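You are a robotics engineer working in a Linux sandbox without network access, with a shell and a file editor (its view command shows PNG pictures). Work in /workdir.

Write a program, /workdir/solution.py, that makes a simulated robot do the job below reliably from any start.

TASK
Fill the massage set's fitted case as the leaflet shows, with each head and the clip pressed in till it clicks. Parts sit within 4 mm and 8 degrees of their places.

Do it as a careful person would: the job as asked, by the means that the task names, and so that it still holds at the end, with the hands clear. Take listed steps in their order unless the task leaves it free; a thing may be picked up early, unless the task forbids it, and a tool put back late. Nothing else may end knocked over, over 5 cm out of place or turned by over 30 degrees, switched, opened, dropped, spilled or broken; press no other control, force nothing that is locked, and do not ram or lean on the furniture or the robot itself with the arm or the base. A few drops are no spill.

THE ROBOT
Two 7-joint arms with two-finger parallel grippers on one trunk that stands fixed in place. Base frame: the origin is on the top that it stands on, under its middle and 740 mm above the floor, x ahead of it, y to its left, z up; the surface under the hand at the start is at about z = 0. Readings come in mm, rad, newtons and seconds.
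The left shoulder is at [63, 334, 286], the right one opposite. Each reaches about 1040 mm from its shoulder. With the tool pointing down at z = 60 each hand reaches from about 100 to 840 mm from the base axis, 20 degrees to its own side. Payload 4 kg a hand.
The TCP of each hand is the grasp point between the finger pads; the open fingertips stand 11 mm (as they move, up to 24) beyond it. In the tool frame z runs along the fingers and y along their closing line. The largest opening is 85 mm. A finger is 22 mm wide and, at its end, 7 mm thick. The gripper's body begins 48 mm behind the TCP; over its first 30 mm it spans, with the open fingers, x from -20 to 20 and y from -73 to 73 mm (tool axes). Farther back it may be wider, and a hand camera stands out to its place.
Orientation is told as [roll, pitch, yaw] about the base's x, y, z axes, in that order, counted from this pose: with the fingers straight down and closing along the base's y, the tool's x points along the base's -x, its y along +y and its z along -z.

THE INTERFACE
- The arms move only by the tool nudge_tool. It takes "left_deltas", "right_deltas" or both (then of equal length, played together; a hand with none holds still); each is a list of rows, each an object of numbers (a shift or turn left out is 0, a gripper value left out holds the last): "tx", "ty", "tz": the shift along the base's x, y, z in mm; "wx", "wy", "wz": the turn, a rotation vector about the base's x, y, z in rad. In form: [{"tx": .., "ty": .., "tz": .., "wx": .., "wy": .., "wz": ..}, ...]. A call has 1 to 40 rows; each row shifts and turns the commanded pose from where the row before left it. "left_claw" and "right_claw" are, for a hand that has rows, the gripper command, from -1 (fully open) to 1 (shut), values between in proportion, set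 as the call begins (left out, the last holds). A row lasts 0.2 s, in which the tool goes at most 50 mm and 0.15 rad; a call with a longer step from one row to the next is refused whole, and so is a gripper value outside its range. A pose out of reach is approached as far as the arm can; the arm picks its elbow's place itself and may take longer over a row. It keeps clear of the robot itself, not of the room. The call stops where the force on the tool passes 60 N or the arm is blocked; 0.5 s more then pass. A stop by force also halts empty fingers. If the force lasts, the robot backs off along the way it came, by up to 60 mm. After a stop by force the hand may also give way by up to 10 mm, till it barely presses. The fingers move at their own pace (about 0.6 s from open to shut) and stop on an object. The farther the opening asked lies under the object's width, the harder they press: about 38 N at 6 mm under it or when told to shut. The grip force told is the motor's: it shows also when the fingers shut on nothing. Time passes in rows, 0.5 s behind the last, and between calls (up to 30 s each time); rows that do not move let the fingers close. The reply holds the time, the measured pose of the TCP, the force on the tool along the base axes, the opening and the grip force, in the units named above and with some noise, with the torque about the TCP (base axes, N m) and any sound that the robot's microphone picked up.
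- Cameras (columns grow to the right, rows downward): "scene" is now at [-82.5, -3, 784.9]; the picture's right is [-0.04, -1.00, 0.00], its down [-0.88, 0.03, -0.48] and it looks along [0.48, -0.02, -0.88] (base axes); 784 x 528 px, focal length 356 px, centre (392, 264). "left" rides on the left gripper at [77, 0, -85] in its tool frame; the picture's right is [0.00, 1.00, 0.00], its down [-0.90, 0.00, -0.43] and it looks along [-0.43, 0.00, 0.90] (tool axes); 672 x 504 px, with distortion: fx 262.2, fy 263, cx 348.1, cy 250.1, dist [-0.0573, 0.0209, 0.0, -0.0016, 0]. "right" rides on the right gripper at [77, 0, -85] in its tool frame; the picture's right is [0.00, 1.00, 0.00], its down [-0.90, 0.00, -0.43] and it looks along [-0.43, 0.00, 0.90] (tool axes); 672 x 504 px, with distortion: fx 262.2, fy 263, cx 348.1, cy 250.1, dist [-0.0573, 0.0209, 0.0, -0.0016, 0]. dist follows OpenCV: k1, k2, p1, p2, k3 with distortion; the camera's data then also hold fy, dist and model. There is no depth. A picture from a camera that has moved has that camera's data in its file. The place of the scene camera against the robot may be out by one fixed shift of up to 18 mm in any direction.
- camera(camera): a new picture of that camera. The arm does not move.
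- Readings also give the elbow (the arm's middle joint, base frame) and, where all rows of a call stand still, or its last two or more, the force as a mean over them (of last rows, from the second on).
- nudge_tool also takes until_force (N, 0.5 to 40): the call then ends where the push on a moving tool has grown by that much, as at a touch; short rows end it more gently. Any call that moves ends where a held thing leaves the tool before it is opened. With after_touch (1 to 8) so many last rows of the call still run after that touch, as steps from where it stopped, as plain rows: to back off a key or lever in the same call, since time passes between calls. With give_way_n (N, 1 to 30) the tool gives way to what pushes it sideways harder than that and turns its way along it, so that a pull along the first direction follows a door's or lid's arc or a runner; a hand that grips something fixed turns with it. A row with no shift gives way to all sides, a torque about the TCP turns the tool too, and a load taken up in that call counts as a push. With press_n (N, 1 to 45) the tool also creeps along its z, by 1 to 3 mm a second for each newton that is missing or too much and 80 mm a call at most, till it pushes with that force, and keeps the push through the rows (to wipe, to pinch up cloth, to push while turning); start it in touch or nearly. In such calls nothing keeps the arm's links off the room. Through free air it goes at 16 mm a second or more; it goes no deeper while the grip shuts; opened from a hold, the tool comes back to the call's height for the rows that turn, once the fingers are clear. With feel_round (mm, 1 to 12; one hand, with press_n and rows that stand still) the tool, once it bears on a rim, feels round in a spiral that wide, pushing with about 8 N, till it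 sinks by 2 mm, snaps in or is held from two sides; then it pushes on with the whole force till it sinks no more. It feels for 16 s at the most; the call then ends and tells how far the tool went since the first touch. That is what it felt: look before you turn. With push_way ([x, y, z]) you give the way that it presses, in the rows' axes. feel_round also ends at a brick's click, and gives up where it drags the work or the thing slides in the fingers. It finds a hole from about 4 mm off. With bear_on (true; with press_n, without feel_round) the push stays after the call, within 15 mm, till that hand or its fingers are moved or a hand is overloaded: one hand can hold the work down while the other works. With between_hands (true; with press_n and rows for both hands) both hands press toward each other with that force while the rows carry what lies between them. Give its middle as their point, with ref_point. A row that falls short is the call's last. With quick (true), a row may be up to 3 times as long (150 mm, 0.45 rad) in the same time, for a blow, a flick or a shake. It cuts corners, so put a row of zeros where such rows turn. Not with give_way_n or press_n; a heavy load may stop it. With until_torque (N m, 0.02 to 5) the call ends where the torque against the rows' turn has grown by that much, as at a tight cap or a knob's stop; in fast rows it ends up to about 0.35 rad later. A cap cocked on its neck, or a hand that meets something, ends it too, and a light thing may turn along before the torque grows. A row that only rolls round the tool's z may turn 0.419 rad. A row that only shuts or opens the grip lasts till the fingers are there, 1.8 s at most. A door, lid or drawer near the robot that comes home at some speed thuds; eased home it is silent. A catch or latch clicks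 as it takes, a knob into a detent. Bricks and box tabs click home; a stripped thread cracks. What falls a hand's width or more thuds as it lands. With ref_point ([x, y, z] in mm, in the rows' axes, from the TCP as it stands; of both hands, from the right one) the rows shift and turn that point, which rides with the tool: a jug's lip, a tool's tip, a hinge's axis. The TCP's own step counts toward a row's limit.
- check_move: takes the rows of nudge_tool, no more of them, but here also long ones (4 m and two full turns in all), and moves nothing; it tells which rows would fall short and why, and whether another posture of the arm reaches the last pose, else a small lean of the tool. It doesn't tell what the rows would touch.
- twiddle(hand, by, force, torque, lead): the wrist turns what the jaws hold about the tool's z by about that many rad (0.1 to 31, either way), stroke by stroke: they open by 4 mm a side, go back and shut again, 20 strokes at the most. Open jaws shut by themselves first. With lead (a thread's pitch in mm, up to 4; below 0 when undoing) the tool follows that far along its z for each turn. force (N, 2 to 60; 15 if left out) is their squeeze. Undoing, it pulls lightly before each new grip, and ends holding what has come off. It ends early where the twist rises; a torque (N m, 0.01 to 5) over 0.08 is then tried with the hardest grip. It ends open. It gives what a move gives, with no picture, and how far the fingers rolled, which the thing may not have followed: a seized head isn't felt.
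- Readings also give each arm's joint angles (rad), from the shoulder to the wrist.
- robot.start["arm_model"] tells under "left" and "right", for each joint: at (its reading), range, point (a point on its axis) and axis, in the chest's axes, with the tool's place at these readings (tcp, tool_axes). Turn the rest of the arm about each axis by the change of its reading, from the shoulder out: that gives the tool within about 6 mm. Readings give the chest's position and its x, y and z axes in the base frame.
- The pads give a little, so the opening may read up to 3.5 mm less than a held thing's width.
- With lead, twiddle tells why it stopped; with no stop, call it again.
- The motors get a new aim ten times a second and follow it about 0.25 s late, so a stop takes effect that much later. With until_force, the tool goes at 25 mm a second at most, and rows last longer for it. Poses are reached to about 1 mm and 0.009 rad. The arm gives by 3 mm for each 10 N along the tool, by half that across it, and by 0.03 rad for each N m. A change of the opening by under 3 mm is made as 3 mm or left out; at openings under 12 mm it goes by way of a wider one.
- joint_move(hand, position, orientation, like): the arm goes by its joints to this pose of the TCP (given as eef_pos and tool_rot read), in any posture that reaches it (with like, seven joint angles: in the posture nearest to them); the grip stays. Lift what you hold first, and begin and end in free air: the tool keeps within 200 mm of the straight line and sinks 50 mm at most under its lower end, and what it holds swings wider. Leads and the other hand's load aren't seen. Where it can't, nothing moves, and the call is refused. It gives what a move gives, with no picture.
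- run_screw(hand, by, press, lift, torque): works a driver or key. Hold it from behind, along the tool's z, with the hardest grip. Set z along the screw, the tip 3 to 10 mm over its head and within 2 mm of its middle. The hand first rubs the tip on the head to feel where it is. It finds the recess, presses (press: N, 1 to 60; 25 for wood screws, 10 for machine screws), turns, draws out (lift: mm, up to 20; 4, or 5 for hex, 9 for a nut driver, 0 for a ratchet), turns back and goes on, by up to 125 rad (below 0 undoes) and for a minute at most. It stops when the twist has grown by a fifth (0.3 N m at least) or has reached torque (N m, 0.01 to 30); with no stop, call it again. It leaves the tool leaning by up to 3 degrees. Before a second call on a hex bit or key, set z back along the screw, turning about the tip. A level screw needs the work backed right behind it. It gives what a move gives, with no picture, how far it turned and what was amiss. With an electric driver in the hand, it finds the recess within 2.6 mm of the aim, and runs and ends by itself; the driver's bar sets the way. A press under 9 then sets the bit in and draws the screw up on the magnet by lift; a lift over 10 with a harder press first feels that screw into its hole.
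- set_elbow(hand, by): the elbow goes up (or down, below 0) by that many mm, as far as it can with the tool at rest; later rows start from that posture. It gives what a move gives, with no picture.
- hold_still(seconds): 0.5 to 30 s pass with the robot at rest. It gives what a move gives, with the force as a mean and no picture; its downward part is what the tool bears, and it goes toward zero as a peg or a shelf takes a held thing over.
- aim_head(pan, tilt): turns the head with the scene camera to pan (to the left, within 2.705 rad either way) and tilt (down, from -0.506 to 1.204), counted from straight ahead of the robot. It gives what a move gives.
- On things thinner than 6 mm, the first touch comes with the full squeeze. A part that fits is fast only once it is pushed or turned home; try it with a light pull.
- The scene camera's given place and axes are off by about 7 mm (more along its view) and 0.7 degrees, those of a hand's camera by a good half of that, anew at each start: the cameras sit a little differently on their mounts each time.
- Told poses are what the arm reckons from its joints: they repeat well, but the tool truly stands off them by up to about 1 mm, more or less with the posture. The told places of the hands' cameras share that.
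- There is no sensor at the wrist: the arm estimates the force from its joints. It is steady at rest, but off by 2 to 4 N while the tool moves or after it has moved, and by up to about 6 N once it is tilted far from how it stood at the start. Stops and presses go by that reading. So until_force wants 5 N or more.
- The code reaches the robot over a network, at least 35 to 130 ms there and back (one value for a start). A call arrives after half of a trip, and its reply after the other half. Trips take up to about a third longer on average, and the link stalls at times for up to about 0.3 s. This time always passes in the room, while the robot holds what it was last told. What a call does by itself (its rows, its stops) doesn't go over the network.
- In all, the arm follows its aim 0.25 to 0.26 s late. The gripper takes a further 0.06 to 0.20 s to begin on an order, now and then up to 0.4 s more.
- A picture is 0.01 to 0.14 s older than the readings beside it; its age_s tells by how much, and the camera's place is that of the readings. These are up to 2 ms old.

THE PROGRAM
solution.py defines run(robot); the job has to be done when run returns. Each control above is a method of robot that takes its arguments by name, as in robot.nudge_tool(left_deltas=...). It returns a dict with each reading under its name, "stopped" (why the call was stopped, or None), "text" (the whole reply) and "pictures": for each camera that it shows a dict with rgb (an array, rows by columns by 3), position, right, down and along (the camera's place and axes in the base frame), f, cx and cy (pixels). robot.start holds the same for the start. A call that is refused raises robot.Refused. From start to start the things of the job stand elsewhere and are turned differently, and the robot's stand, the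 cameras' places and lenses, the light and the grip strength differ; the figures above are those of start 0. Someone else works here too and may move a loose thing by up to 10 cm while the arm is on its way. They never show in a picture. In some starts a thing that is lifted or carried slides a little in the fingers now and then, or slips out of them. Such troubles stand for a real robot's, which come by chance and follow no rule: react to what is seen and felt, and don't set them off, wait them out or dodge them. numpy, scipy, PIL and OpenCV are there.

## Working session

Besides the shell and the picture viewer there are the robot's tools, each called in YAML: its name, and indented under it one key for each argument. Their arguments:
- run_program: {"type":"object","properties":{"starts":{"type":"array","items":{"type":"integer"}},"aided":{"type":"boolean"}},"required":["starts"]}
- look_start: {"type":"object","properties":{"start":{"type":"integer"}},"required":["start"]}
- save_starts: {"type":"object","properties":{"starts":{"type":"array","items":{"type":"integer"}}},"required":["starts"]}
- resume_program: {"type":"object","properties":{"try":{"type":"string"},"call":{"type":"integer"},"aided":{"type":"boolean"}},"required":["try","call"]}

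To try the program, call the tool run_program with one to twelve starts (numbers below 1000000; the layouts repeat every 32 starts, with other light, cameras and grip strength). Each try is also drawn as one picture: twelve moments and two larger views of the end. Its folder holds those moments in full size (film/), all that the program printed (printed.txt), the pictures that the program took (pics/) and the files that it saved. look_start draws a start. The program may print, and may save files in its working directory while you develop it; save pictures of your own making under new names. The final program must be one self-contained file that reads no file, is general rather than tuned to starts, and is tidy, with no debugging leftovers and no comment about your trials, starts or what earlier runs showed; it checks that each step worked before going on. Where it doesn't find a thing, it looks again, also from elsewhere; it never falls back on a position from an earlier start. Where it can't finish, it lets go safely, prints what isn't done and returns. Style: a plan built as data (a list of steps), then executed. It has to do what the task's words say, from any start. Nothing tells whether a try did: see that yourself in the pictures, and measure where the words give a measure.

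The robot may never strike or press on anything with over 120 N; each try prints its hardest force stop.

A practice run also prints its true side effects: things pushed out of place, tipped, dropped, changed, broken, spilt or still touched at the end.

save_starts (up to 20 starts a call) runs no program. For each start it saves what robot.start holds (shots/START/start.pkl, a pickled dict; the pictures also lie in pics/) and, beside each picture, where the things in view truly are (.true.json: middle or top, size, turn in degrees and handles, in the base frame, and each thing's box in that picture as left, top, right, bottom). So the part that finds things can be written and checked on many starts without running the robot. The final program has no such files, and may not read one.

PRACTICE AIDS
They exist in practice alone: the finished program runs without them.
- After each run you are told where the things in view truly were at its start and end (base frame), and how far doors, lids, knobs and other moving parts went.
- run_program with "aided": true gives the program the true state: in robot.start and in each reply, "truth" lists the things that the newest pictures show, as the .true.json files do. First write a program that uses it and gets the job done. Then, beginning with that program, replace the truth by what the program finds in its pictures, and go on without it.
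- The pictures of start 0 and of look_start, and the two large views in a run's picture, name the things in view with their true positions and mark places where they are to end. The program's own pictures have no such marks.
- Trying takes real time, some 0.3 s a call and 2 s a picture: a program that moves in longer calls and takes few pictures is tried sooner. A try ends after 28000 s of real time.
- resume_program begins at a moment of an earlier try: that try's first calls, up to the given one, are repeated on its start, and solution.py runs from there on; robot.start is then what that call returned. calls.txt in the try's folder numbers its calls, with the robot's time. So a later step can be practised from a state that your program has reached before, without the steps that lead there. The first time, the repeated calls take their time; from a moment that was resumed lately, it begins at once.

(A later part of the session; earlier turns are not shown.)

```bash
cd /workdir && cat src/1_geometry.py src/2_models.py
```

```text
"""Fills the massage set's fitted case in the leaflet's order.

Parts and case are found by fitting 3D models to the camera pictures. The gun, battery, charger
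and bottle are laid in from above. The heads and the clip lie on their sides: one hand lifts them
and passes them to the other, which holds them upright and presses them in till they click.
Lengths are in mm; poses are 4 x 4 matrices in the base frame unless named otherwise.
"""
import copy
import heapq
from dataclasses import dataclass, field
from functools import lru_cache, partial
from itertools import product

import cv2
import numpy as np
from scipy.linalg import block_diag
from scipy.spatial.transform import Rotation

# The leaflet's steps; the heads of one step, and the last two parts, may come in any order.
PLAN = [
    ("lay", "gun"),
    ("press", "clip"),
    ("press", "ball"), ("press", "flat"), ("press", "bullet"), ("press", "fork"),
    ("press", "cushion"), ("press", "wedge"), ("press", "dome"),
    ("lay", "battery"),
    ("lay", "charger"), ("lay", "bottle"),
]


class Trouble(Exception):
    """A step did not go as planned."""


# ---------------------------------------------------------------------------- geometry

def pose(position=(0, 0, 0), axes=np.eye(3)):
    T = np.eye(4)
    T[:3, :3], T[:3, 3] = axes, position
    return T


def shift(x=0.0, y=0.0, z=0.0):
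    return pose((x, y, z))


def turn(axis, degrees):
    return pose(axes=Rotation.from_euler(axis, degrees, degrees=True).as_matrix())


def twist(vector):
    """The pose that shifts by vector[:3] and turns by the rotation vector vector[3:]."""
    return pose(vector[:3], Rotation.from_rotvec(vector[3:]).as_matrix())


def untwist(T):
    return np.r_[T[:3, 3], Rotation.from_matrix(T[:3, :3]).as_rotvec()]


def inverse(T):
    return pose(-T[:3, :3].T @ T[:3, 3], T[:3, :3].T)


def carry(T, points):
    return np.asarray(points, float) @ T[:3, :3].T + T[:3, 3]


def unit(v):
    return v / np.maximum(np.linalg.norm(v, axis=-1, keepdims=True), 1e-9)


def squared_up(axes):
    u, _, v = np.linalg.svd(np.asarray(axes, float))
    return u @ v


def apart(A, B):
    """Distance (mm) and angle (degrees) between two poses."""
    d = untwist(inverse(A) @ B)
    return np.linalg.norm(d[:3]), np.degrees(np.linalg.norm(d[3:]))


def angle_between(a, b):
    return np.degrees(np.arccos(np.clip(unit(a) @ unit(b), -1, 1)))


def yaw_of(T):
    return np.degrees(np.arctan2(T[1, 0], T[0, 0]))


def levelled(T):
    """The pose set down flat on the table."""
    return shift(T[0, 3], T[1, 3]) @ turn("z", yaw_of(T))


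@dataclass
class Box:
    """A box about the origin of its frame, grown by a radius."""
    frame: np.ndarray
    half: np.ndarray
    radius: float = 0.0

    def moved(self, T):
        return Box(T @ self.frame, self.half, self.radius)

    def distance(self, points):
        beyond = np.abs((points - self.frame[:3, 3]) @ self.frame[:3, :3]) - self.half
        x, y, z = np.moveaxis(beyond, -1, 0)
        outside = np.sqrt(np.maximum(x, 0) ** 2 + np.maximum(y, 0) ** 2 + np.maximum(z, 0) ** 2)
        return outside + np.minimum(np.maximum(np.maximum(x, y), z), 0) - self.radius

    def hides(self, eye, points, grow):
        """Which of the points lie behind the box, seen from the eye."""
        start = (eye - self.frame[:3, 3]) @ self.frame[:3, :3]
        way = (points - eye) @ self.frame[:3, :3] + 1e-9
        half = self.half + self.radius + grow
        a, b = ((-half - start) / way).T, ((half - start) / way).T
        enter, leave = np.maximum.reduce(np.minimum(a, b)), np.minimum.reduce(np.maximum(a, b))
        return (enter < leave) & (enter > 0) & (enter < 1 - 2 * grow / np.linalg.norm(way, axis=-1))

    def skin(self, pitch):
        """Points spread over the surface."""
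        half = self.half + self.radius
        ticks = [np.linspace(-h, h, int(np.ceil(2 * h / pitch)) + 1) for h in half]
        grid = np.stack(np.meshgrid(*ticks), -1).reshape(-1, 3)
        return carry(self.frame, grid[(np.abs(grid) > half - 1e-6).any(1)])


def box(x, y, z, radius=0.0):
    low, high = np.sort(np.array([x, y, z], float)).T
    return Box(pose((low + high) / 2), (high - low) / 2, radius)


def capsule(a, b, radius):
    a, b = np.asarray(a, float), np.asarray(b, float)
    axes = Rotation.align_vectors([b - a], [[0, 0, 1]])[0].as_matrix()
    return Box(pose((a + b) / 2, axes), np.array([0, 0, np.linalg.norm(b - a) / 2]), radius)


def clearance(points, radii, boxes):
    """The least distance from the balls (..., n, 3) to any of the boxes, per set of balls."""
    least = np.full(points.shape[:-2], 40.0)
    flat, reach = points.reshape(-1, 3), np.max(radii) + 40
    low, high = flat.min(0) - reach, flat.max(0) + reach
    for b in boxes:
        extent = np.abs(b.frame[:3, :3]) @ b.half + b.radius
        if (b.frame[:3, 3] + extent > low).all() and (b.frame[:3, 3] - extent < high).all():
            least = np.minimum(least, (b.distance(points) - radii).min(-1))
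    return least


# ---------------------------------------------------------------------------- the things

FOAM_TOP = 30.0
# A piece's colour is a hue in degrees, DARK or WHITE. The outline of a PLAIN piece is not looked
# for; nor is that of a SHADED one, which also leaves the edges towards it in sight.
DARK, WHITE, PLAIN, SHADED = "dark", "white", "plain", "shaded"


def lathe(*profile):
    """The convex solid got by turning the (radius, z) pairs about z."""
    a = np.linspace(0, 2 * np.pi, 32, endpoint=False)
    return np.vstack([np.c_[r * np.cos(a), r * np.sin(a), np.full(len(a), z)] for r, z in profile])


def block(x, y, z, rounding=0.0):
    corners = np.array(list(product(x, y, z)), float)
    if not rounding:
        return corners
    outward = np.sign(corners - corners.mean(0))
    ways = unit(np.array([w for w in product((0, 1, 2), repeat=3) if any(w)], float))
    return (corners[:, None] + rounding * outward[:, None] * (ways - 1)).reshape(-1, 3)


def painted(colour, *solids):
    return [(solid, colour) for solid in solids]


@dataclass
class Grip:
    """A way to hold a part, in its frame: the pads close along `across` on the point `at`."""
    at: tuple
    across: tuple
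    width: float
    depth: float  # how far the fingertips reach past that point
    rolls: bool = False  # round there, so that the fingers may come from any side
    cost: float = 0  # for a grip that is only second best


@dataclass
class Part:
    """A part in its own frame: z points up as it sits in the case, from its lowest point."""
    pieces: list  # convex solids with their colours, the most telling one first
    place: np.ndarray  # in the case's frame
    turns: int  # how many turns about z look the same; 0 if it is round
    top_grips: list  # from above when it is upright
    side_grips: list = field(default_factory=list)  # when it lies on its side
    rests: list = field(default_factory=lambda: [np.eye(4)])  # the ways in which it can lie

    def __post_init__(self):
        self.cloud = np.vstack([solid for solid, _ in self.pieces])
        self.middle = (self.cloud.min(0) + self.cloud.max(0)) / 2
        self.size = np.linalg.norm(self.cloud - self.middle, axis=1).max()
        self.boxes = [box(*zip(solid.min(0), solid.max(0))) for solid, _ in self.pieces]
        self.skin = np.vstack([b.skin(14) for b in self.boxes])
        self.colours = list(dict.fromkeys(c for _, c in self.pieces if c not in (PLAIN, SHADED)))

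    def resting(self, xy, yaw, rest, level=0.0):
        """Its pose with the middle over xy, lying on a surface at that level."""
        T = turn("z", yaw) @ rest @ pose(-self.middle)
        return shift(xy[0], xy[1], level - carry(T, self.cloud)[:, 2].min()) @ T

    def alike(self, T):
        """The poses that look the same as T."""
        n = self.turns or 8
        return [T @ turn("z", 360 * k / n) for k in range(n)]


def head(hole, colour, tilt, width, solids, breadth=None):
    """A head that is round, or else `width` thick and `breadth` wide; it lies tilted by `tilt`."""
    stem = lathe((8.6, 0), (10, 1.4), (10, 31))
    length = max(solid[:, 2].max() for solid in solids)
    return Part(painted(colour, stem, *solids), shift(-153 + 51 * hole, 82, 10) @ turn("z", 90),
                turns=2 if breadth else 0,
                top_grips=[Grip((0, 0, 44), (1, 0, 0), width, 14)],
                side_grips=[Grip((0, 0, 10), (0, 1, 0), 20, 11, rolls=True),
                            Grip((0, 0, 43), (0, 1, 0), breadth or width, 9, rolls=not breadth, cost=5),
                            Grip((0, 0, length / 2), (0, 0, 1), length, 9, cost=6)],
                rests=[turn("y", 90 - tilt), np.eye(4)])


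def along(axis, solid, x=0, y=0, z=0):
    """A turned solid laid along x or y."""
    return carry(shift(x, y, z) @ (turn("y", 90) if axis == "x" else turn("x", -90)), solid)


ON_ITS_SIDE = turn("y", 90)
PRONG = lathe((6, 38), (6, 59), (2.8, 66))
PARTS = {
    "gun": Part(
        painted(DARK, along("x", lathe((19, -77.5), (24, -73), (24, 29)), y=48, z=24),
                along("x", lathe((24, 37), (24, 50), (16, 62)), y=48, z=24),
                along("y", lathe((19, -60), (19, 40)), x=-32.5, z=24),
                along("y", lathe((24, -72), (24, -60)), x=-32.5, z=24))
        + painted(PLAIN, along("x", lathe((24, 29), (24, 37)), y=48, z=24),
                  along("x", lathe((12, 62), (12, 77.5)), y=48, z=24)),
        shift(-79.7, -28, 14), 1,
        [Grip((-32.5, 4, 24), (1, 0, 0), 38, 6, rolls=True), Grip((6, 48, 24), (0, 1, 0), 48, 6, rolls=True)]),
    "clip": Part(
        painted(178, block((-10, 10), (-41, 41), (45, 54)), block((-10, 10), (-41, -33), (0, 54)),
                block((-10, 10), (33, 41), (0, 54))),
        shift(-112.1, -45, 14) @ turn("z", 90), 2,
        top_grips=[Grip((0, 0, 50), (1, 0, 0), 20, 3)],
        side_grips=[Grip((0, -37, 16), (0, 1, 0), 8, 7), Grip((0, 37, 16), (0, 1, 0), 8, 7),
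                    Grip((0, 0, 49.5), (0, 0, 1), 9, 7, cost=1)],
        rests=[ON_ITS_SIDE, np.eye(4)]),
    "ball": head(0, DARK, 12, 38, [lathe(*[(19 * np.sin(a), 47 - 19 * np.cos(a))
                                           for a in np.linspace(0.1, 3.1, 18)])]),
    "flat": head(1, 218, 12, 36, [lathe((11, 30), (18, 37), (18, 50), (16, 52))]),
    "bullet": head(2, 23, 0, 24, [lathe((12, 30), (12, 46), (10.7, 53), (8, 60), (2, 68))]),
    "fork": head(3, 103, -2.5, 18, [block((-9, 9), (-18, 18), (30, 44), 4), PRONG + (0, 12, 0),
                                    PRONG - (0, 12, 0)], breadth=36),
    "cushion": head(4, 2, 0, 35, [lathe((11, 30), (17.5, 35), (17.5, 42)), lathe((15, 42), (15, 46)),
                                  lathe((17.5, 46), (17.5, 53), (8, 58))]),
    "wedge": head(5, 46, 0, 22, [np.vstack([block((-11, 11), (-11, 11), (30, 30)),
                                            block((-11, 11), (-17, 17), (36, 47)),
                                            block((-2, 2), (-17, 17), (66, 66))])], breadth=34),
    "dome": head(6, 270, 9, 30, [lathe((11, 30), (15, 34), (15, 44), (7, 51))]),
    "battery": Part(
        painted(DARK, block((-17.5, 17.5), (-46, 46), (0, 35), 4)), shift(41, -49, 14), 2,
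        [Grip((0, y, 27), (1, 0, 0), 35, 8, cost=abs(y) / 6) for y in (0, -20, 20)]),
    "charger": Part(
        painted(WHITE, block((-22.2, 22.2), (-14.2, 14.2), (43, 45), 1))
        + painted(SHADED, block((-22.5, 22.5), (-14.5, 14.5), (0, 43), 3))
        + painted(PLAIN, *[lathe((2, 45), (2, 64)) + (x, 0, 0) for x in (-9.5, 9.5)]),
        shift(125, -78, 14), 2,
        [Grip((0, 0, 35), (0, 1, 0), 29, 12), Grip((0, 0, 35), (1, 0, 0), 45, 12)]),
    "bottle": Part(
        painted(25, lathe((16, 43), (16, 47), (10, 59)), lathe((16, 0), (16, 13)))
        + painted(DARK, lathe((9.7, 59), (9.7, 75))) + painted(PLAIN, lathe((16, 13), (16, 43))),
        shift(125, -5, 14), 0,
        [Grip((0, 0, 38), (1, 0, 0), 32, 14)]),
}


def rectangle(x, y, width, height):
    return np.array([(-1, -1), (1, -1), (1, 1), (-1, 1)]) * (width / 2, height / 2) + (x, y)


def circle(x, y, radius):
    a = np.linspace(0, 2 * np.pi, 24, endpoint=False)
    return np.c_[x + radius * np.cos(a), y + radius * np.sin(a)]


# The light foam's outline and its dark pockets, in the case's frame.
FOAM = rectangle(0, 0, 372, 222)
POCKETS = [circle(-153 + 51 * k, 82, 10.4) for k in range(7)] + [
    np.array([(-159, -5.5), (-137.7, -5.5), (-137.7, -101.6), (-86.6, -101.6), (-86.6, -5.5),
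              (-0.5, -5.5), (-0.5, 45.6), (-159, 45.6)]),
    rectangle(41, -49.1, 38.2, 95.2), rectangle(125.1, -78.1, 48.1, 32), circle(125.1, -5, 17.2),
    rectangle(-149.2, -45.1, 9.2, 21.2), rectangle(-75.1, -45.1, 9.2, 21.2)]
CASE_BOX = box((-190, 190), (-115, 115), (0, FOAM_TOP))


def foam_edges():
    """Points on the foam's edges, and the ways from them into the foam."""
    points, ways = [], []
    for corners, side in [(FOAM, -1)] + [(pocket, 1) for pocket in POCKETS]:
        for a, b in zip(corners, np.roll(corners, -1, 0)):
            length = np.linalg.norm(b - a)
            shares = np.linspace(3 / length, 1 - 3 / length, int(length / 6) + 1) if length > 7 else [0.5]
            for share in shares:
                points.append((*(a + share * (b - a)), FOAM_TOP))
                ways.append((side * (b[1] - a[1]) / length, side * (a[0] - b[0]) / length, 0))
    return np.array(points), np.array(ways)


FOAM_EDGES = foam_edges()

# A leaflet's face leans back from its foot, which lies along y; its stand is behind it.
LEAN = turn("y", 27)
LEAFLET_BOX = box((0, 130), (-212, 212), (0, 300)).moved(LEAN)
_RUN = np.linspace(-0.92, 0.92, 16)
LEAFLET_EDGES = (
    carry(LEAN, [(0, 210 * y, 148.5 * (1 + z)) for t in _RUN for y, z in ((t, -1), (t, 1), (-1, t), (1, t))]),
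    carry(LEAN, [(0, 0, 1), (0, 0, -1), (0, 1, 0), (0, -1, 0)] * len(_RUN)))
```

```bash
cd /workdir && cat src/3_vision.py src/4_arm.py
```

```text
# ---------------------------------------------------------------------------- pictures

class View:
    """A picture with its camera, and the boxes that stand in its way."""

    def __init__(self, picture, camera, fix, blockers):
        self.camera, self.blockers = camera, blockers
        self.told = camera_pose(picture)
        self.eye = self.told @ fix
        self.focus = np.array([picture["f"], picture.get("fy", picture["f"])], float)
        self.centre = np.array([picture["cx"], picture["cy"]], float)
        self.bend = np.array(picture.get("dist", np.zeros(5)), float)
        rgb = np.asarray(picture["rgb"], np.float32)
        some = rgb[::4, ::4].reshape(-1, 3) + 1
        some = some[some.mean(1) > 0.6 * np.percentile(some.mean(1), 80)]
        cast = np.median(some / some.mean(1, keepdims=True), 0) * np.median(some.mean(1))
        self.rgb = (rgb / cast).astype(np.float32)  # the table comes out near (1, 1, 1)
        self.grey = smooth(self.rgb.mean(2), 0.6)
        self.made = {}

    def project(self, points):
        local = (np.asarray(points, float) - self.eye[:3, 3]) @ self.eye[:3, :3]
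        x, y = (np.clip(local[..., k] / np.maximum(local[..., 2], 1), -4, 4) for k in (0, 1))
        k1, k2, p1, p2, k3 = self.bend
        r2 = x * x + y * y
        radial = 1 + r2 * (k1 + r2 * (k2 + r2 * k3))
        return np.stack([x * radial + 2 * p1 * x * y + p2 * (r2 + 2 * x * x),
                         y * radial + p1 * (r2 + 2 * y * y) + 2 * p2 * x * y], -1) * self.focus + self.centre

    def ground(self, pixels, level):
        """The points at that height that the pixels show."""
        flat = (np.asarray(pixels, float).reshape(-1, 1, 2) - self.centre) / self.focus
        flat = cv2.undistortPoints(flat, np.eye(3), self.bend).reshape(-1, 2)
        rays = np.c_[flat, np.ones(len(flat))] @ self.eye[:3, :3].T
        points = self.eye[:3, 3] + rays * ((level - self.eye[2, 3]) / np.minimum(rays[:, 2:], -1e-3))
        return points.reshape(np.shape(pixels)[:-1] + (3,))

    def scale(self, point):
        """Pixels for each mm at that point."""
        return self.focus[0] / max((point - self.eye[:3, 3]) @ self.eye[:3, 2], 1)

    def sees(self, points, others=(), grow=1.5):
        pixels = self.project(points)
        seen = ((pixels > 3) & (pixels < np.array(self.grey.shape[::-1]) - 4)).all(-1)
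        for b in (*self.blockers, *others):
            seen[seen] = ~b.hides(self.eye[:3, 3], points[seen], grow)
        return seen

    def clear(self, others=()):
        """A picture that is 1 where nothing known stands in front of the table."""
        height, width = self.grey.shape
        pixels = np.stack(np.meshgrid(np.arange(0, width, 4), np.arange(0, height, 4)), -1) + 1.5
        seen = self.sees(self.ground(pixels, 0), others, grow=3)
        return cv2.resize(seen.astype(np.float32), (width, height), interpolation=cv2.INTER_NEAREST)

    def cue(self, colour):
        """A picture that is high where that colour is, in proportion."""
        if colour == WHITE:
            return self.grey
        if colour == DARK:
            return -self.grey
        if ("cue", colour) not in self.made:
            pure = cv2.cvtColor(np.float32([[[colour, 1, 1]]]), cv2.COLOR_HSV2RGB)[0, 0]
            way = unit(pure - pure.mean())
            aside = np.cross(way, unit(np.ones(3))).astype(np.float32)
            rgb = smooth(self.rgb, 0.6)
            self.made["cue", colour] = np.maximum(rgb @ way - 1.2 * np.abs(rgb @ aside), 0) * 1.6
        return self.made["cue", colour]

    def mask(self, colour):
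        """From 0 to 1, how surely each pixel has that colour; with None, any that isn't the table's."""
        if ("mask", colour) not in self.made:
            hue, strength, value = cv2.split(cv2.cvtColor(smooth(self.rgb, 0.7), cv2.COLOR_RGB2HSV))
            if colour == WHITE:
                mask = np.clip((self.grey / self.backdrop(120) - 1.04) / 0.09, 0, 1) * (strength < 0.2)
            elif colour == DARK:
                mask = np.clip((0.82 - value / self.backdrop(220)) / 0.27, 0, 1) * (strength * value < 0.12)
            elif colour is None:
                mask = (self.mask(DARK) > 0.85) | ((strength > 0.3) & (value > 0.2))
            else:
                off = np.abs((hue - colour + 180) % 360 - 180)
                mask = (off < (11 if colour < 60 else 22)) & (strength > 0.3) & (strength * value > 0.07)
            self.made["mask", colour] = mask.astype(np.float32)
        return self.made["mask", colour]

    def backdrop(self, span):
        """The usual brightness within about that span of mm."""
        small = np.clip(self.grey[::4, ::4] * 120, 0, 255).astype(np.uint8)
        window = int(span * self.focus[0] / max(self.eye[2, 3] - 40, 120) / 8) * 2 + 1
        usual = cv2.medianBlur(small, window).astype(np.float32) / 120
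        return cv2.resize(np.maximum(usual, 0.5), self.grey.shape[::-1])


def smooth(image, sigma):
    return cv2.GaussianBlur(image, (0, 0), sigma)


def camera_pose(picture):
    axes = np.column_stack([picture[k] for k in ("right", "down", "along")])
    return pose(picture["position"], squared_up(axes))


def sample(image, pixels, how=cv2.INTER_LINEAR):
    if not np.size(pixels):
        return np.zeros(np.shape(pixels)[:-1], np.float32)
    grid = np.asarray(pixels, np.float32).reshape(len(pixels), -1, 2)
    return cv2.remap(image, grid, None, how, borderMode=cv2.BORDER_REPLICATE).reshape(np.shape(pixels)[:-1])


def steps_along(image, pixels, ways, reach):
    """Where the image falls most steeply along each way: the offset, and by how much."""
    offsets = np.arange(-reach - 1.5, reach + 1.6, 0.25)
    lines = sample(image, pixels[:, None] + ways[:, None] * offsets[:, None], cv2.INTER_CUBIC)
    fall = lines[:, :-8] - lines[:, 8:]
    offsets = offsets[4:-4]
    best = (fall * (1 - 0.4 * (offsets / reach) ** 2))[:, 1:-1].argmax(1) + 1
    rows = np.arange(len(best))
    for _ in range(2):
        best = np.clip(best + np.stack([fall[rows, best + k] for k in (-1, 0, 1)]).argmax(0) - 1,
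                       1, len(offsets) - 2)
    a, b, c = (fall[rows, best + k] for k in (-1, 0, 1))
    return offsets[best] + 0.25 * np.clip(0.5 * (c - a) / np.maximum(2 * b - a - c, 1e-6), -1, 1), b


@dataclass
class Edges:
    """Points of a model's outline in one view, with how far outside them the true edge lies."""
    view: View
    points: np.ndarray
    ways: np.ndarray
    offsets: np.ndarray
    falls: np.ndarray

    def slopes(self, frame):
        """How the offsets shrink as the model shifts and turns in that frame."""
        here = self.view.project(self.points)
        push = np.stack([((self.view.project(self.points + 0.1 * axis) - here) * self.ways).sum(1) * 10
                         for axis in frame[:3, :3].T], 1)
        return np.c_[push, np.cross(carry(inverse(frame), self.points), push)]

    def weights(self, reach):
        sure = np.clip((self.falls - 0.03) / 0.08, 0, 1)
        return sure / (1 + (self.offsets / max(0.3 * reach, 0.5)) ** 2) ** 1.5

    def matched(self):
        return (self.falls > 0.045) & (np.abs(self.offsets) < 1.3)


def sheet_edges(border, normal, T, view, reach, others=()):
    """The edges of a light, flat sheet, given as points on its border and the ways inward."""
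    points, inward, normal = carry(T, border[0]), border[1] @ T[:3, :3].T, T[:3, :3] @ normal
    seen = view.sees(points + 0.5 * normal, others, grow=3)
    points, inward = points[seen], inward[seen]
    pixels = view.project(points)
    edge = unit(view.project(points + 0.1 * np.cross(inward, normal)) - pixels)
    ways = np.c_[edge[:, 1], -edge[:, 0]]
    ways *= np.sign(((pixels - view.project(points + 0.1 * inward)) * ways).sum(1))[:, None]
    return Edges(view, points, ways, *steps_along(view.cue(WHITE), pixels, ways, reach))


case_edges = partial(sheet_edges, FOAM_EDGES, (0, 0, 1))
leaflet_edges = partial(sheet_edges, LEAFLET_EDGES, -LEAN[:3, 0])


def hulls(part, T, view):
    """Each piece's outline in the picture: its corners there and in space."""
    for solid, colour in part.pieces:
        points = carry(T, solid)
        pixels = view.project(points)
        order = cv2.convexHull(pixels.astype(np.float32), returnPoints=False)[:, 0]
        yield pixels[order], points[order], colour


def part_edges(part, T, view, reach, others=()):
    shapes = list(hulls(part, T, view))
    sides = [np.roll(pixels, -1, 0) - pixels for pixels, _, _ in shapes]
    normals = [unit(np.c_[side[:, 1], -side[:, 0]]) for side in sides]
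    found = []
    for k, (pixels, corners, colour) in enumerate(shapes):
        if colour in (PLAIN, SHADED):
            continue
        run = np.r_[0, np.cumsum(np.linalg.norm(sides[k], axis=1) + 1e-9)]
        marks = np.arange(0.5, run[-1], max(2.0, run[-1] / 150))
        side = np.searchsorted(run, marks) - 1
        share = ((marks - run[side]) / np.diff(run)[side])[:, None]
        points = corners[side] * (1 - share) + np.roll(corners, -1, 0)[side] * share
        spots, ways = view.project(points), normals[k][side]
        free = view.sees(points, others)
        for j, (other, _, paint) in enumerate(shapes):
            if j != k and paint != SHADED:
                free &= (((spots + 1.5 * ways)[:, None] - other) * normals[j]).sum(2).max(1) > 0.3
        found.append((points[free], ways[free], *steps_along(view.cue(colour), spots[free], ways[free], reach)))
    return Edges(view, *map(np.concatenate, zip(*found)))


@dataclass
class Fit:
    pose: np.ndarray
    share: float  # of the outline in sight that lies on an edge
    count: int  # of such points

    def good(self, share=0.6, count=25):
        return self.share >= share and self.count >= count


def fit(edges_of, T, views, frame, slack, reaches, range_doubt=0.0):
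    """Moves a model from the pose T onto its edges in the views.

    It may shift (mm) and turn (degrees) by about `slack` along and about the axes of `frame`.
    Later views may stand off against the first by the arms' small errors, and the model's
    apparent size tells its distance from a camera to no better than `range_doubt` mm.
    """
    doubts = [np.diag(np.r_[slack[:3], np.radians(slack[3:])] ** 2)]
    for k, view in enumerate(views):
        ray = unit(carry(inverse(frame), view.eye[:3, 3]))
        doubts.append((0.9 if k else 0.02) ** 2 * np.eye(3) + range_doubt ** 2 * np.outer(ray, ray))
    stiffness = np.linalg.inv(block_diag(*doubts))
    moved = np.zeros(len(stiffness))

    def measure(reach):
        for view, off in zip(views, moved[6:].reshape(-1, 3)):
            yield edges_of(frame @ pose(off) @ twist(moved[:6]) @ inverse(frame) @ T, view, reach)

    for reach in reaches:
        normal, pull = stiffness, -stiffness @ moved
        for k, edges in enumerate(measure(reach)):
            slopes = np.zeros((len(edges.points), len(moved)))
            slopes[:, :6] = edges.slopes(frame @ pose(moved[:3]))
            slopes[:, 3 * k + 6:3 * k + 9] = slopes[:, :3]
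            weighted = slopes.T * edges.weights(reach)
            normal, pull = normal + weighted @ slopes, pull + weighted @ edges.offsets
        moved += np.linalg.solve(normal, pull)
    matched = np.concatenate([edges.matched() for edges in measure(2.5)])
    return Fit(frame @ twist(moved[:6]) @ inverse(frame) @ T, matched.sum() / max(len(matched), 1), matched.sum())


ON_A_SURFACE = np.array([20, 20, 0.3, 0.1, 0.1, 20])
SEEN_ASKEW = np.array([20, 20, 10, 1, 1, 20])  # by a camera whose pose is not known well


def fit_case(case, views, others=(), reaches=(7, 5, 3, 2, 2), slack=ON_A_SURFACE):
    return fit(partial(case_edges, others=others), case, views, case, slack, reaches)


def fit_part(part, T, views, others=(), reaches=(7, 5, 3, 2, 2), slack=ON_A_SURFACE, frame=None):
    frame = pose(carry(T, part.middle)) if frame is None else frame
    return fit(partial(part_edges, part, others=others), T, views, frame, slack, reaches, range_doubt=2.5)


# ---------------------------------------------------------------------------- the arms

DOWN = pose(axes=np.diag([-1.0, 1, -1]))  # the tool pointing straight down
OPEN = 85
STAND = [box((-28, 28), (-28, 28), (0, 20), 20), box((-100, 70), (-25, 25), (85, 105)),
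         capsule((0, 0, 0), (0, 0, 85), 20), capsule((0, 0, 105), (-40, 0, 430), 20)]
STAND += [b for y in (-332, 332) for b in (capsule((60, y, 0), (60, y, 286), 48),
                                           capsule((60, y, 285), (60, y, 287), 68))]


def tip_reach(gap):
    """How far the fingertips stand beyond the TCP at that opening."""
    return min(24.0, np.sqrt(57.15 ** 2 - (gap / 2 - 4.9) ** 2) - 32.04)


@lru_cache(None)
def hand_boxes(gap):
    """The hand in the tool's frame: the four boxes of the fingers' ends come first."""
    tip, half = tip_reach(gap), gap / 2
    layers = [(11, half, half + 7, tip - 37.5, tip), (9, half + 7, half + 13, tip - 40, tip - 7),
              (18, half + 1, half + 34, tip - 58, tip - 36), (18, 20, 72, -92, tip - 50)]
    return [box((-x, x), (s * a, s * b), (low, high)) for x, a, b, low, high in layers for s in (-1, 1)] + [
        box((-20, 20), (-42, 42), (-112, -48)), box((66, 102), (-15, 15), (-116, -76)),
        box((37, 75), (-15, 15), (-125, -100)), box((35, 88), (-46, 46), (-168, -122)),
        box((-57, -35), (-20, 20), (-122, -83))]


@lru_cache(None)
def hand_skin(gap):
    return np.vstack([b.skin(11 if k < 4 else 22) for k, b in enumerate(hand_boxes(gap))])


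@dataclass
class Load:
    """A held part and its pose in the tool's frame."""
    name: str
    pose: np.ndarray
    width: float

    def boxes(self, tool):
        return [b.moved(tool @ self.pose) for b in PARTS[self.name].boxes]


class Arm:
    """One arm's kinematics, and its state as last read."""

    def __init__(self, side, start):
        model, chest = start["arm_model"][side], np.array(start["chest position"])
        self.side, self.sign = side, 1 if side == "left" else -1
        self.zero = np.array(model["at"])
        self.low, self.high = np.array(model["range"]).T
        self.points, self.axes = np.array(model["point"]) + chest, unit(np.array(model["axis"]))
        self.crosses = np.array([np.cross(np.eye(3), axis) for axis in self.axes])
        self.home = pose(np.array(model["tcp"]) + chest, squared_up(np.array(model["tool_axes"]).T))
        self.load = None
        self.read(start)
        self.aim = self.tool  # the commanded pose
        self.mount = inverse(self.tool) @ camera_pose(start["pictures"][side])

    def read(self, reply):
        axes = Rotation.from_euler("xyz", reply[f"{self.side}_tool_rot"]).as_matrix()
        self.tool = pose(reply[f"{self.side}_eef_pos"], axes) @ DOWN
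        self.joints = np.array(reply[f"{self.side}_joint angles"])
        self.gap = float(reply[f"{self.side}_finger_gap"])
        self.force = np.array(reply[f"{self.side}_force"])

    def forward(self, joints):
        """For rows of joint angles: the tool's poses, and the joints' places and axes."""
        T = np.tile(np.eye(4), (len(joints), 1, 1))
        R, offset = T[:, :3, :3].copy(), T[:, :3, 3].copy()
        points, axes = np.zeros((2, len(joints), 7, 3))
        for k, cross in enumerate(self.crosses):
            points[:, k], axes[:, k] = R @ self.points[k] + offset, R @ self.axes[k]
            angle = (joints[:, k] - self.zero[k])[:, None, None]
            R = R @ (np.eye(3) + np.sin(angle) * cross + (1 - np.cos(angle)) * (cross @ cross))
            offset = points[:, k] - R @ self.points[k]
        T[:, :3, :3], T[:, :3, 3] = R, offset
        return T @ self.home, points, axes

    def solve(self, target, joints, hold_swivel=False):
        """Moves each row of joint angles till the tool is at the target; tells which get there."""
        for _ in range(25):
            tools, points, axes = self.forward(joints)
            turns = Rotation.from_matrix(target[:3, :3] @ tools[:, :3, :3].transpose(0, 2, 1)).as_rotvec()
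            miss = np.c_[(target[:3, 3] - tools[:, :3, 3]) / 400, turns]
            if np.abs(miss).max() < 5e-4:
                break
            J = np.concatenate([np.cross(axes, tools[:, None, :3, 3] - points) / 400, axes], 2)
            J[:, 2] *= not hold_swivel
            step = (J @ np.linalg.solve(J.transpose(0, 2, 1) @ J + 1e-4 * np.eye(6), miss[..., None]))[..., 0]
            joints = joints + step / np.maximum(np.abs(step).max(1, keepdims=True) / 0.6, 1)
        return joints, np.abs(miss).max(1) < 2e-3

    def postures(self, target):
        """Joint angles with the elbow up that put the tool at the target."""
        wrist = carry(target, (0, 0, -309)) - self.points[1]
        swivels = np.array([0, -0.4, 0.4, -0.8, 0.8, -1.25, 1.25])
        bearing = -np.arctan2(wrist[1], wrist[0])
        seeds = np.array([(bearing - 0.7 * s, 0.4, s, 1.6, 0, 1.1, 0) for s in swivels])
        left = target[:3, :3].T @ self.forward(seeds)[0][:, :3, :3]
        seeds[:, 6] -= np.arctan2(left[:, 1, 0] - left[:, 0, 1], left[:, 0, 0] + left[:, 1, 1])
        joints, there = self.solve(target, seeds, hold_swivel=True)
        joints = (joints + np.pi) % (2 * np.pi) - np.pi
        return joints[there & (self.leeway(joints) > 0.06) & (joints[:, 1] > -0.9)]

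    def leeway(self, joints):
        """How far the joints are from their limits."""
        return np.minimum(joints - self.low, self.high - joints).min(-1)

    def links(self, joints):
        """The tool's poses, and the links as (ends, other ends, radius)."""
        tools, points, axes = self.forward(joints)
        shoulder, elbow, wrist = points[:, 1], points[:, 3], points[:, 5]
        return tools, [(0.6 * shoulder + 0.4 * elbow, elbow, 48), (elbow, wrist, 44),
                       (elbow - 20 * axes[:, 3], elbow + 20 * axes[:, 3], 48),
                       (wrist - 10 * axes[:, 5], wrist + 10 * axes[:, 5], 42),
                       (wrist, (tools @ (0, 0, -135, 1))[:, :3], 38)]

    def boxes(self, joints=None, gap=None, load=None):
        """The arm as it stands, or as it would with those joints, opening and load."""
        if joints is None:
            joints, gap, load = self.joints, self.gap, self.load
        tools, links = self.links(joints[None])
        tool = self.tool if joints is self.joints else tools[0]
        return ([capsule(a[0], b[0], radius) for a, b, radius in links]
                + [capsule(self.points[1], links[0][0][0], 48)]
                + [b.moved(tool) for b in hand_boxes(round(gap))] + (load.boxes(tool) if load else []))

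    def room(self, joints, solids):
        """How far the links stay from the solids, for each row of joint angles."""
        links = self.links(joints)[1]
        counts = [int(np.linalg.norm(a[0] - b[0]) / 35) + 2 for a, b, _ in links]
        balls = [np.linspace(a, b, n, axis=1) for (a, b, _), n in zip(links, counts)]
        return clearance(np.concatenate(balls, 1), np.repeat([r for _, _, r in links], counts), solids)


def hand_room(tools, gap, solids, load=None):
    """How far the hand and its load stay from the solids, for each of the tool's poses."""
    skin = hand_skin(round(gap))
    if load:
        skin = np.vstack([skin, carry(load.pose, PARTS[load.name].skin)])
    tools = np.asarray(tools)
    return clearance(skin @ tools[:, :3, :3].transpose(0, 2, 1) + tools[:, None, :3, 3], 0, solids)
```

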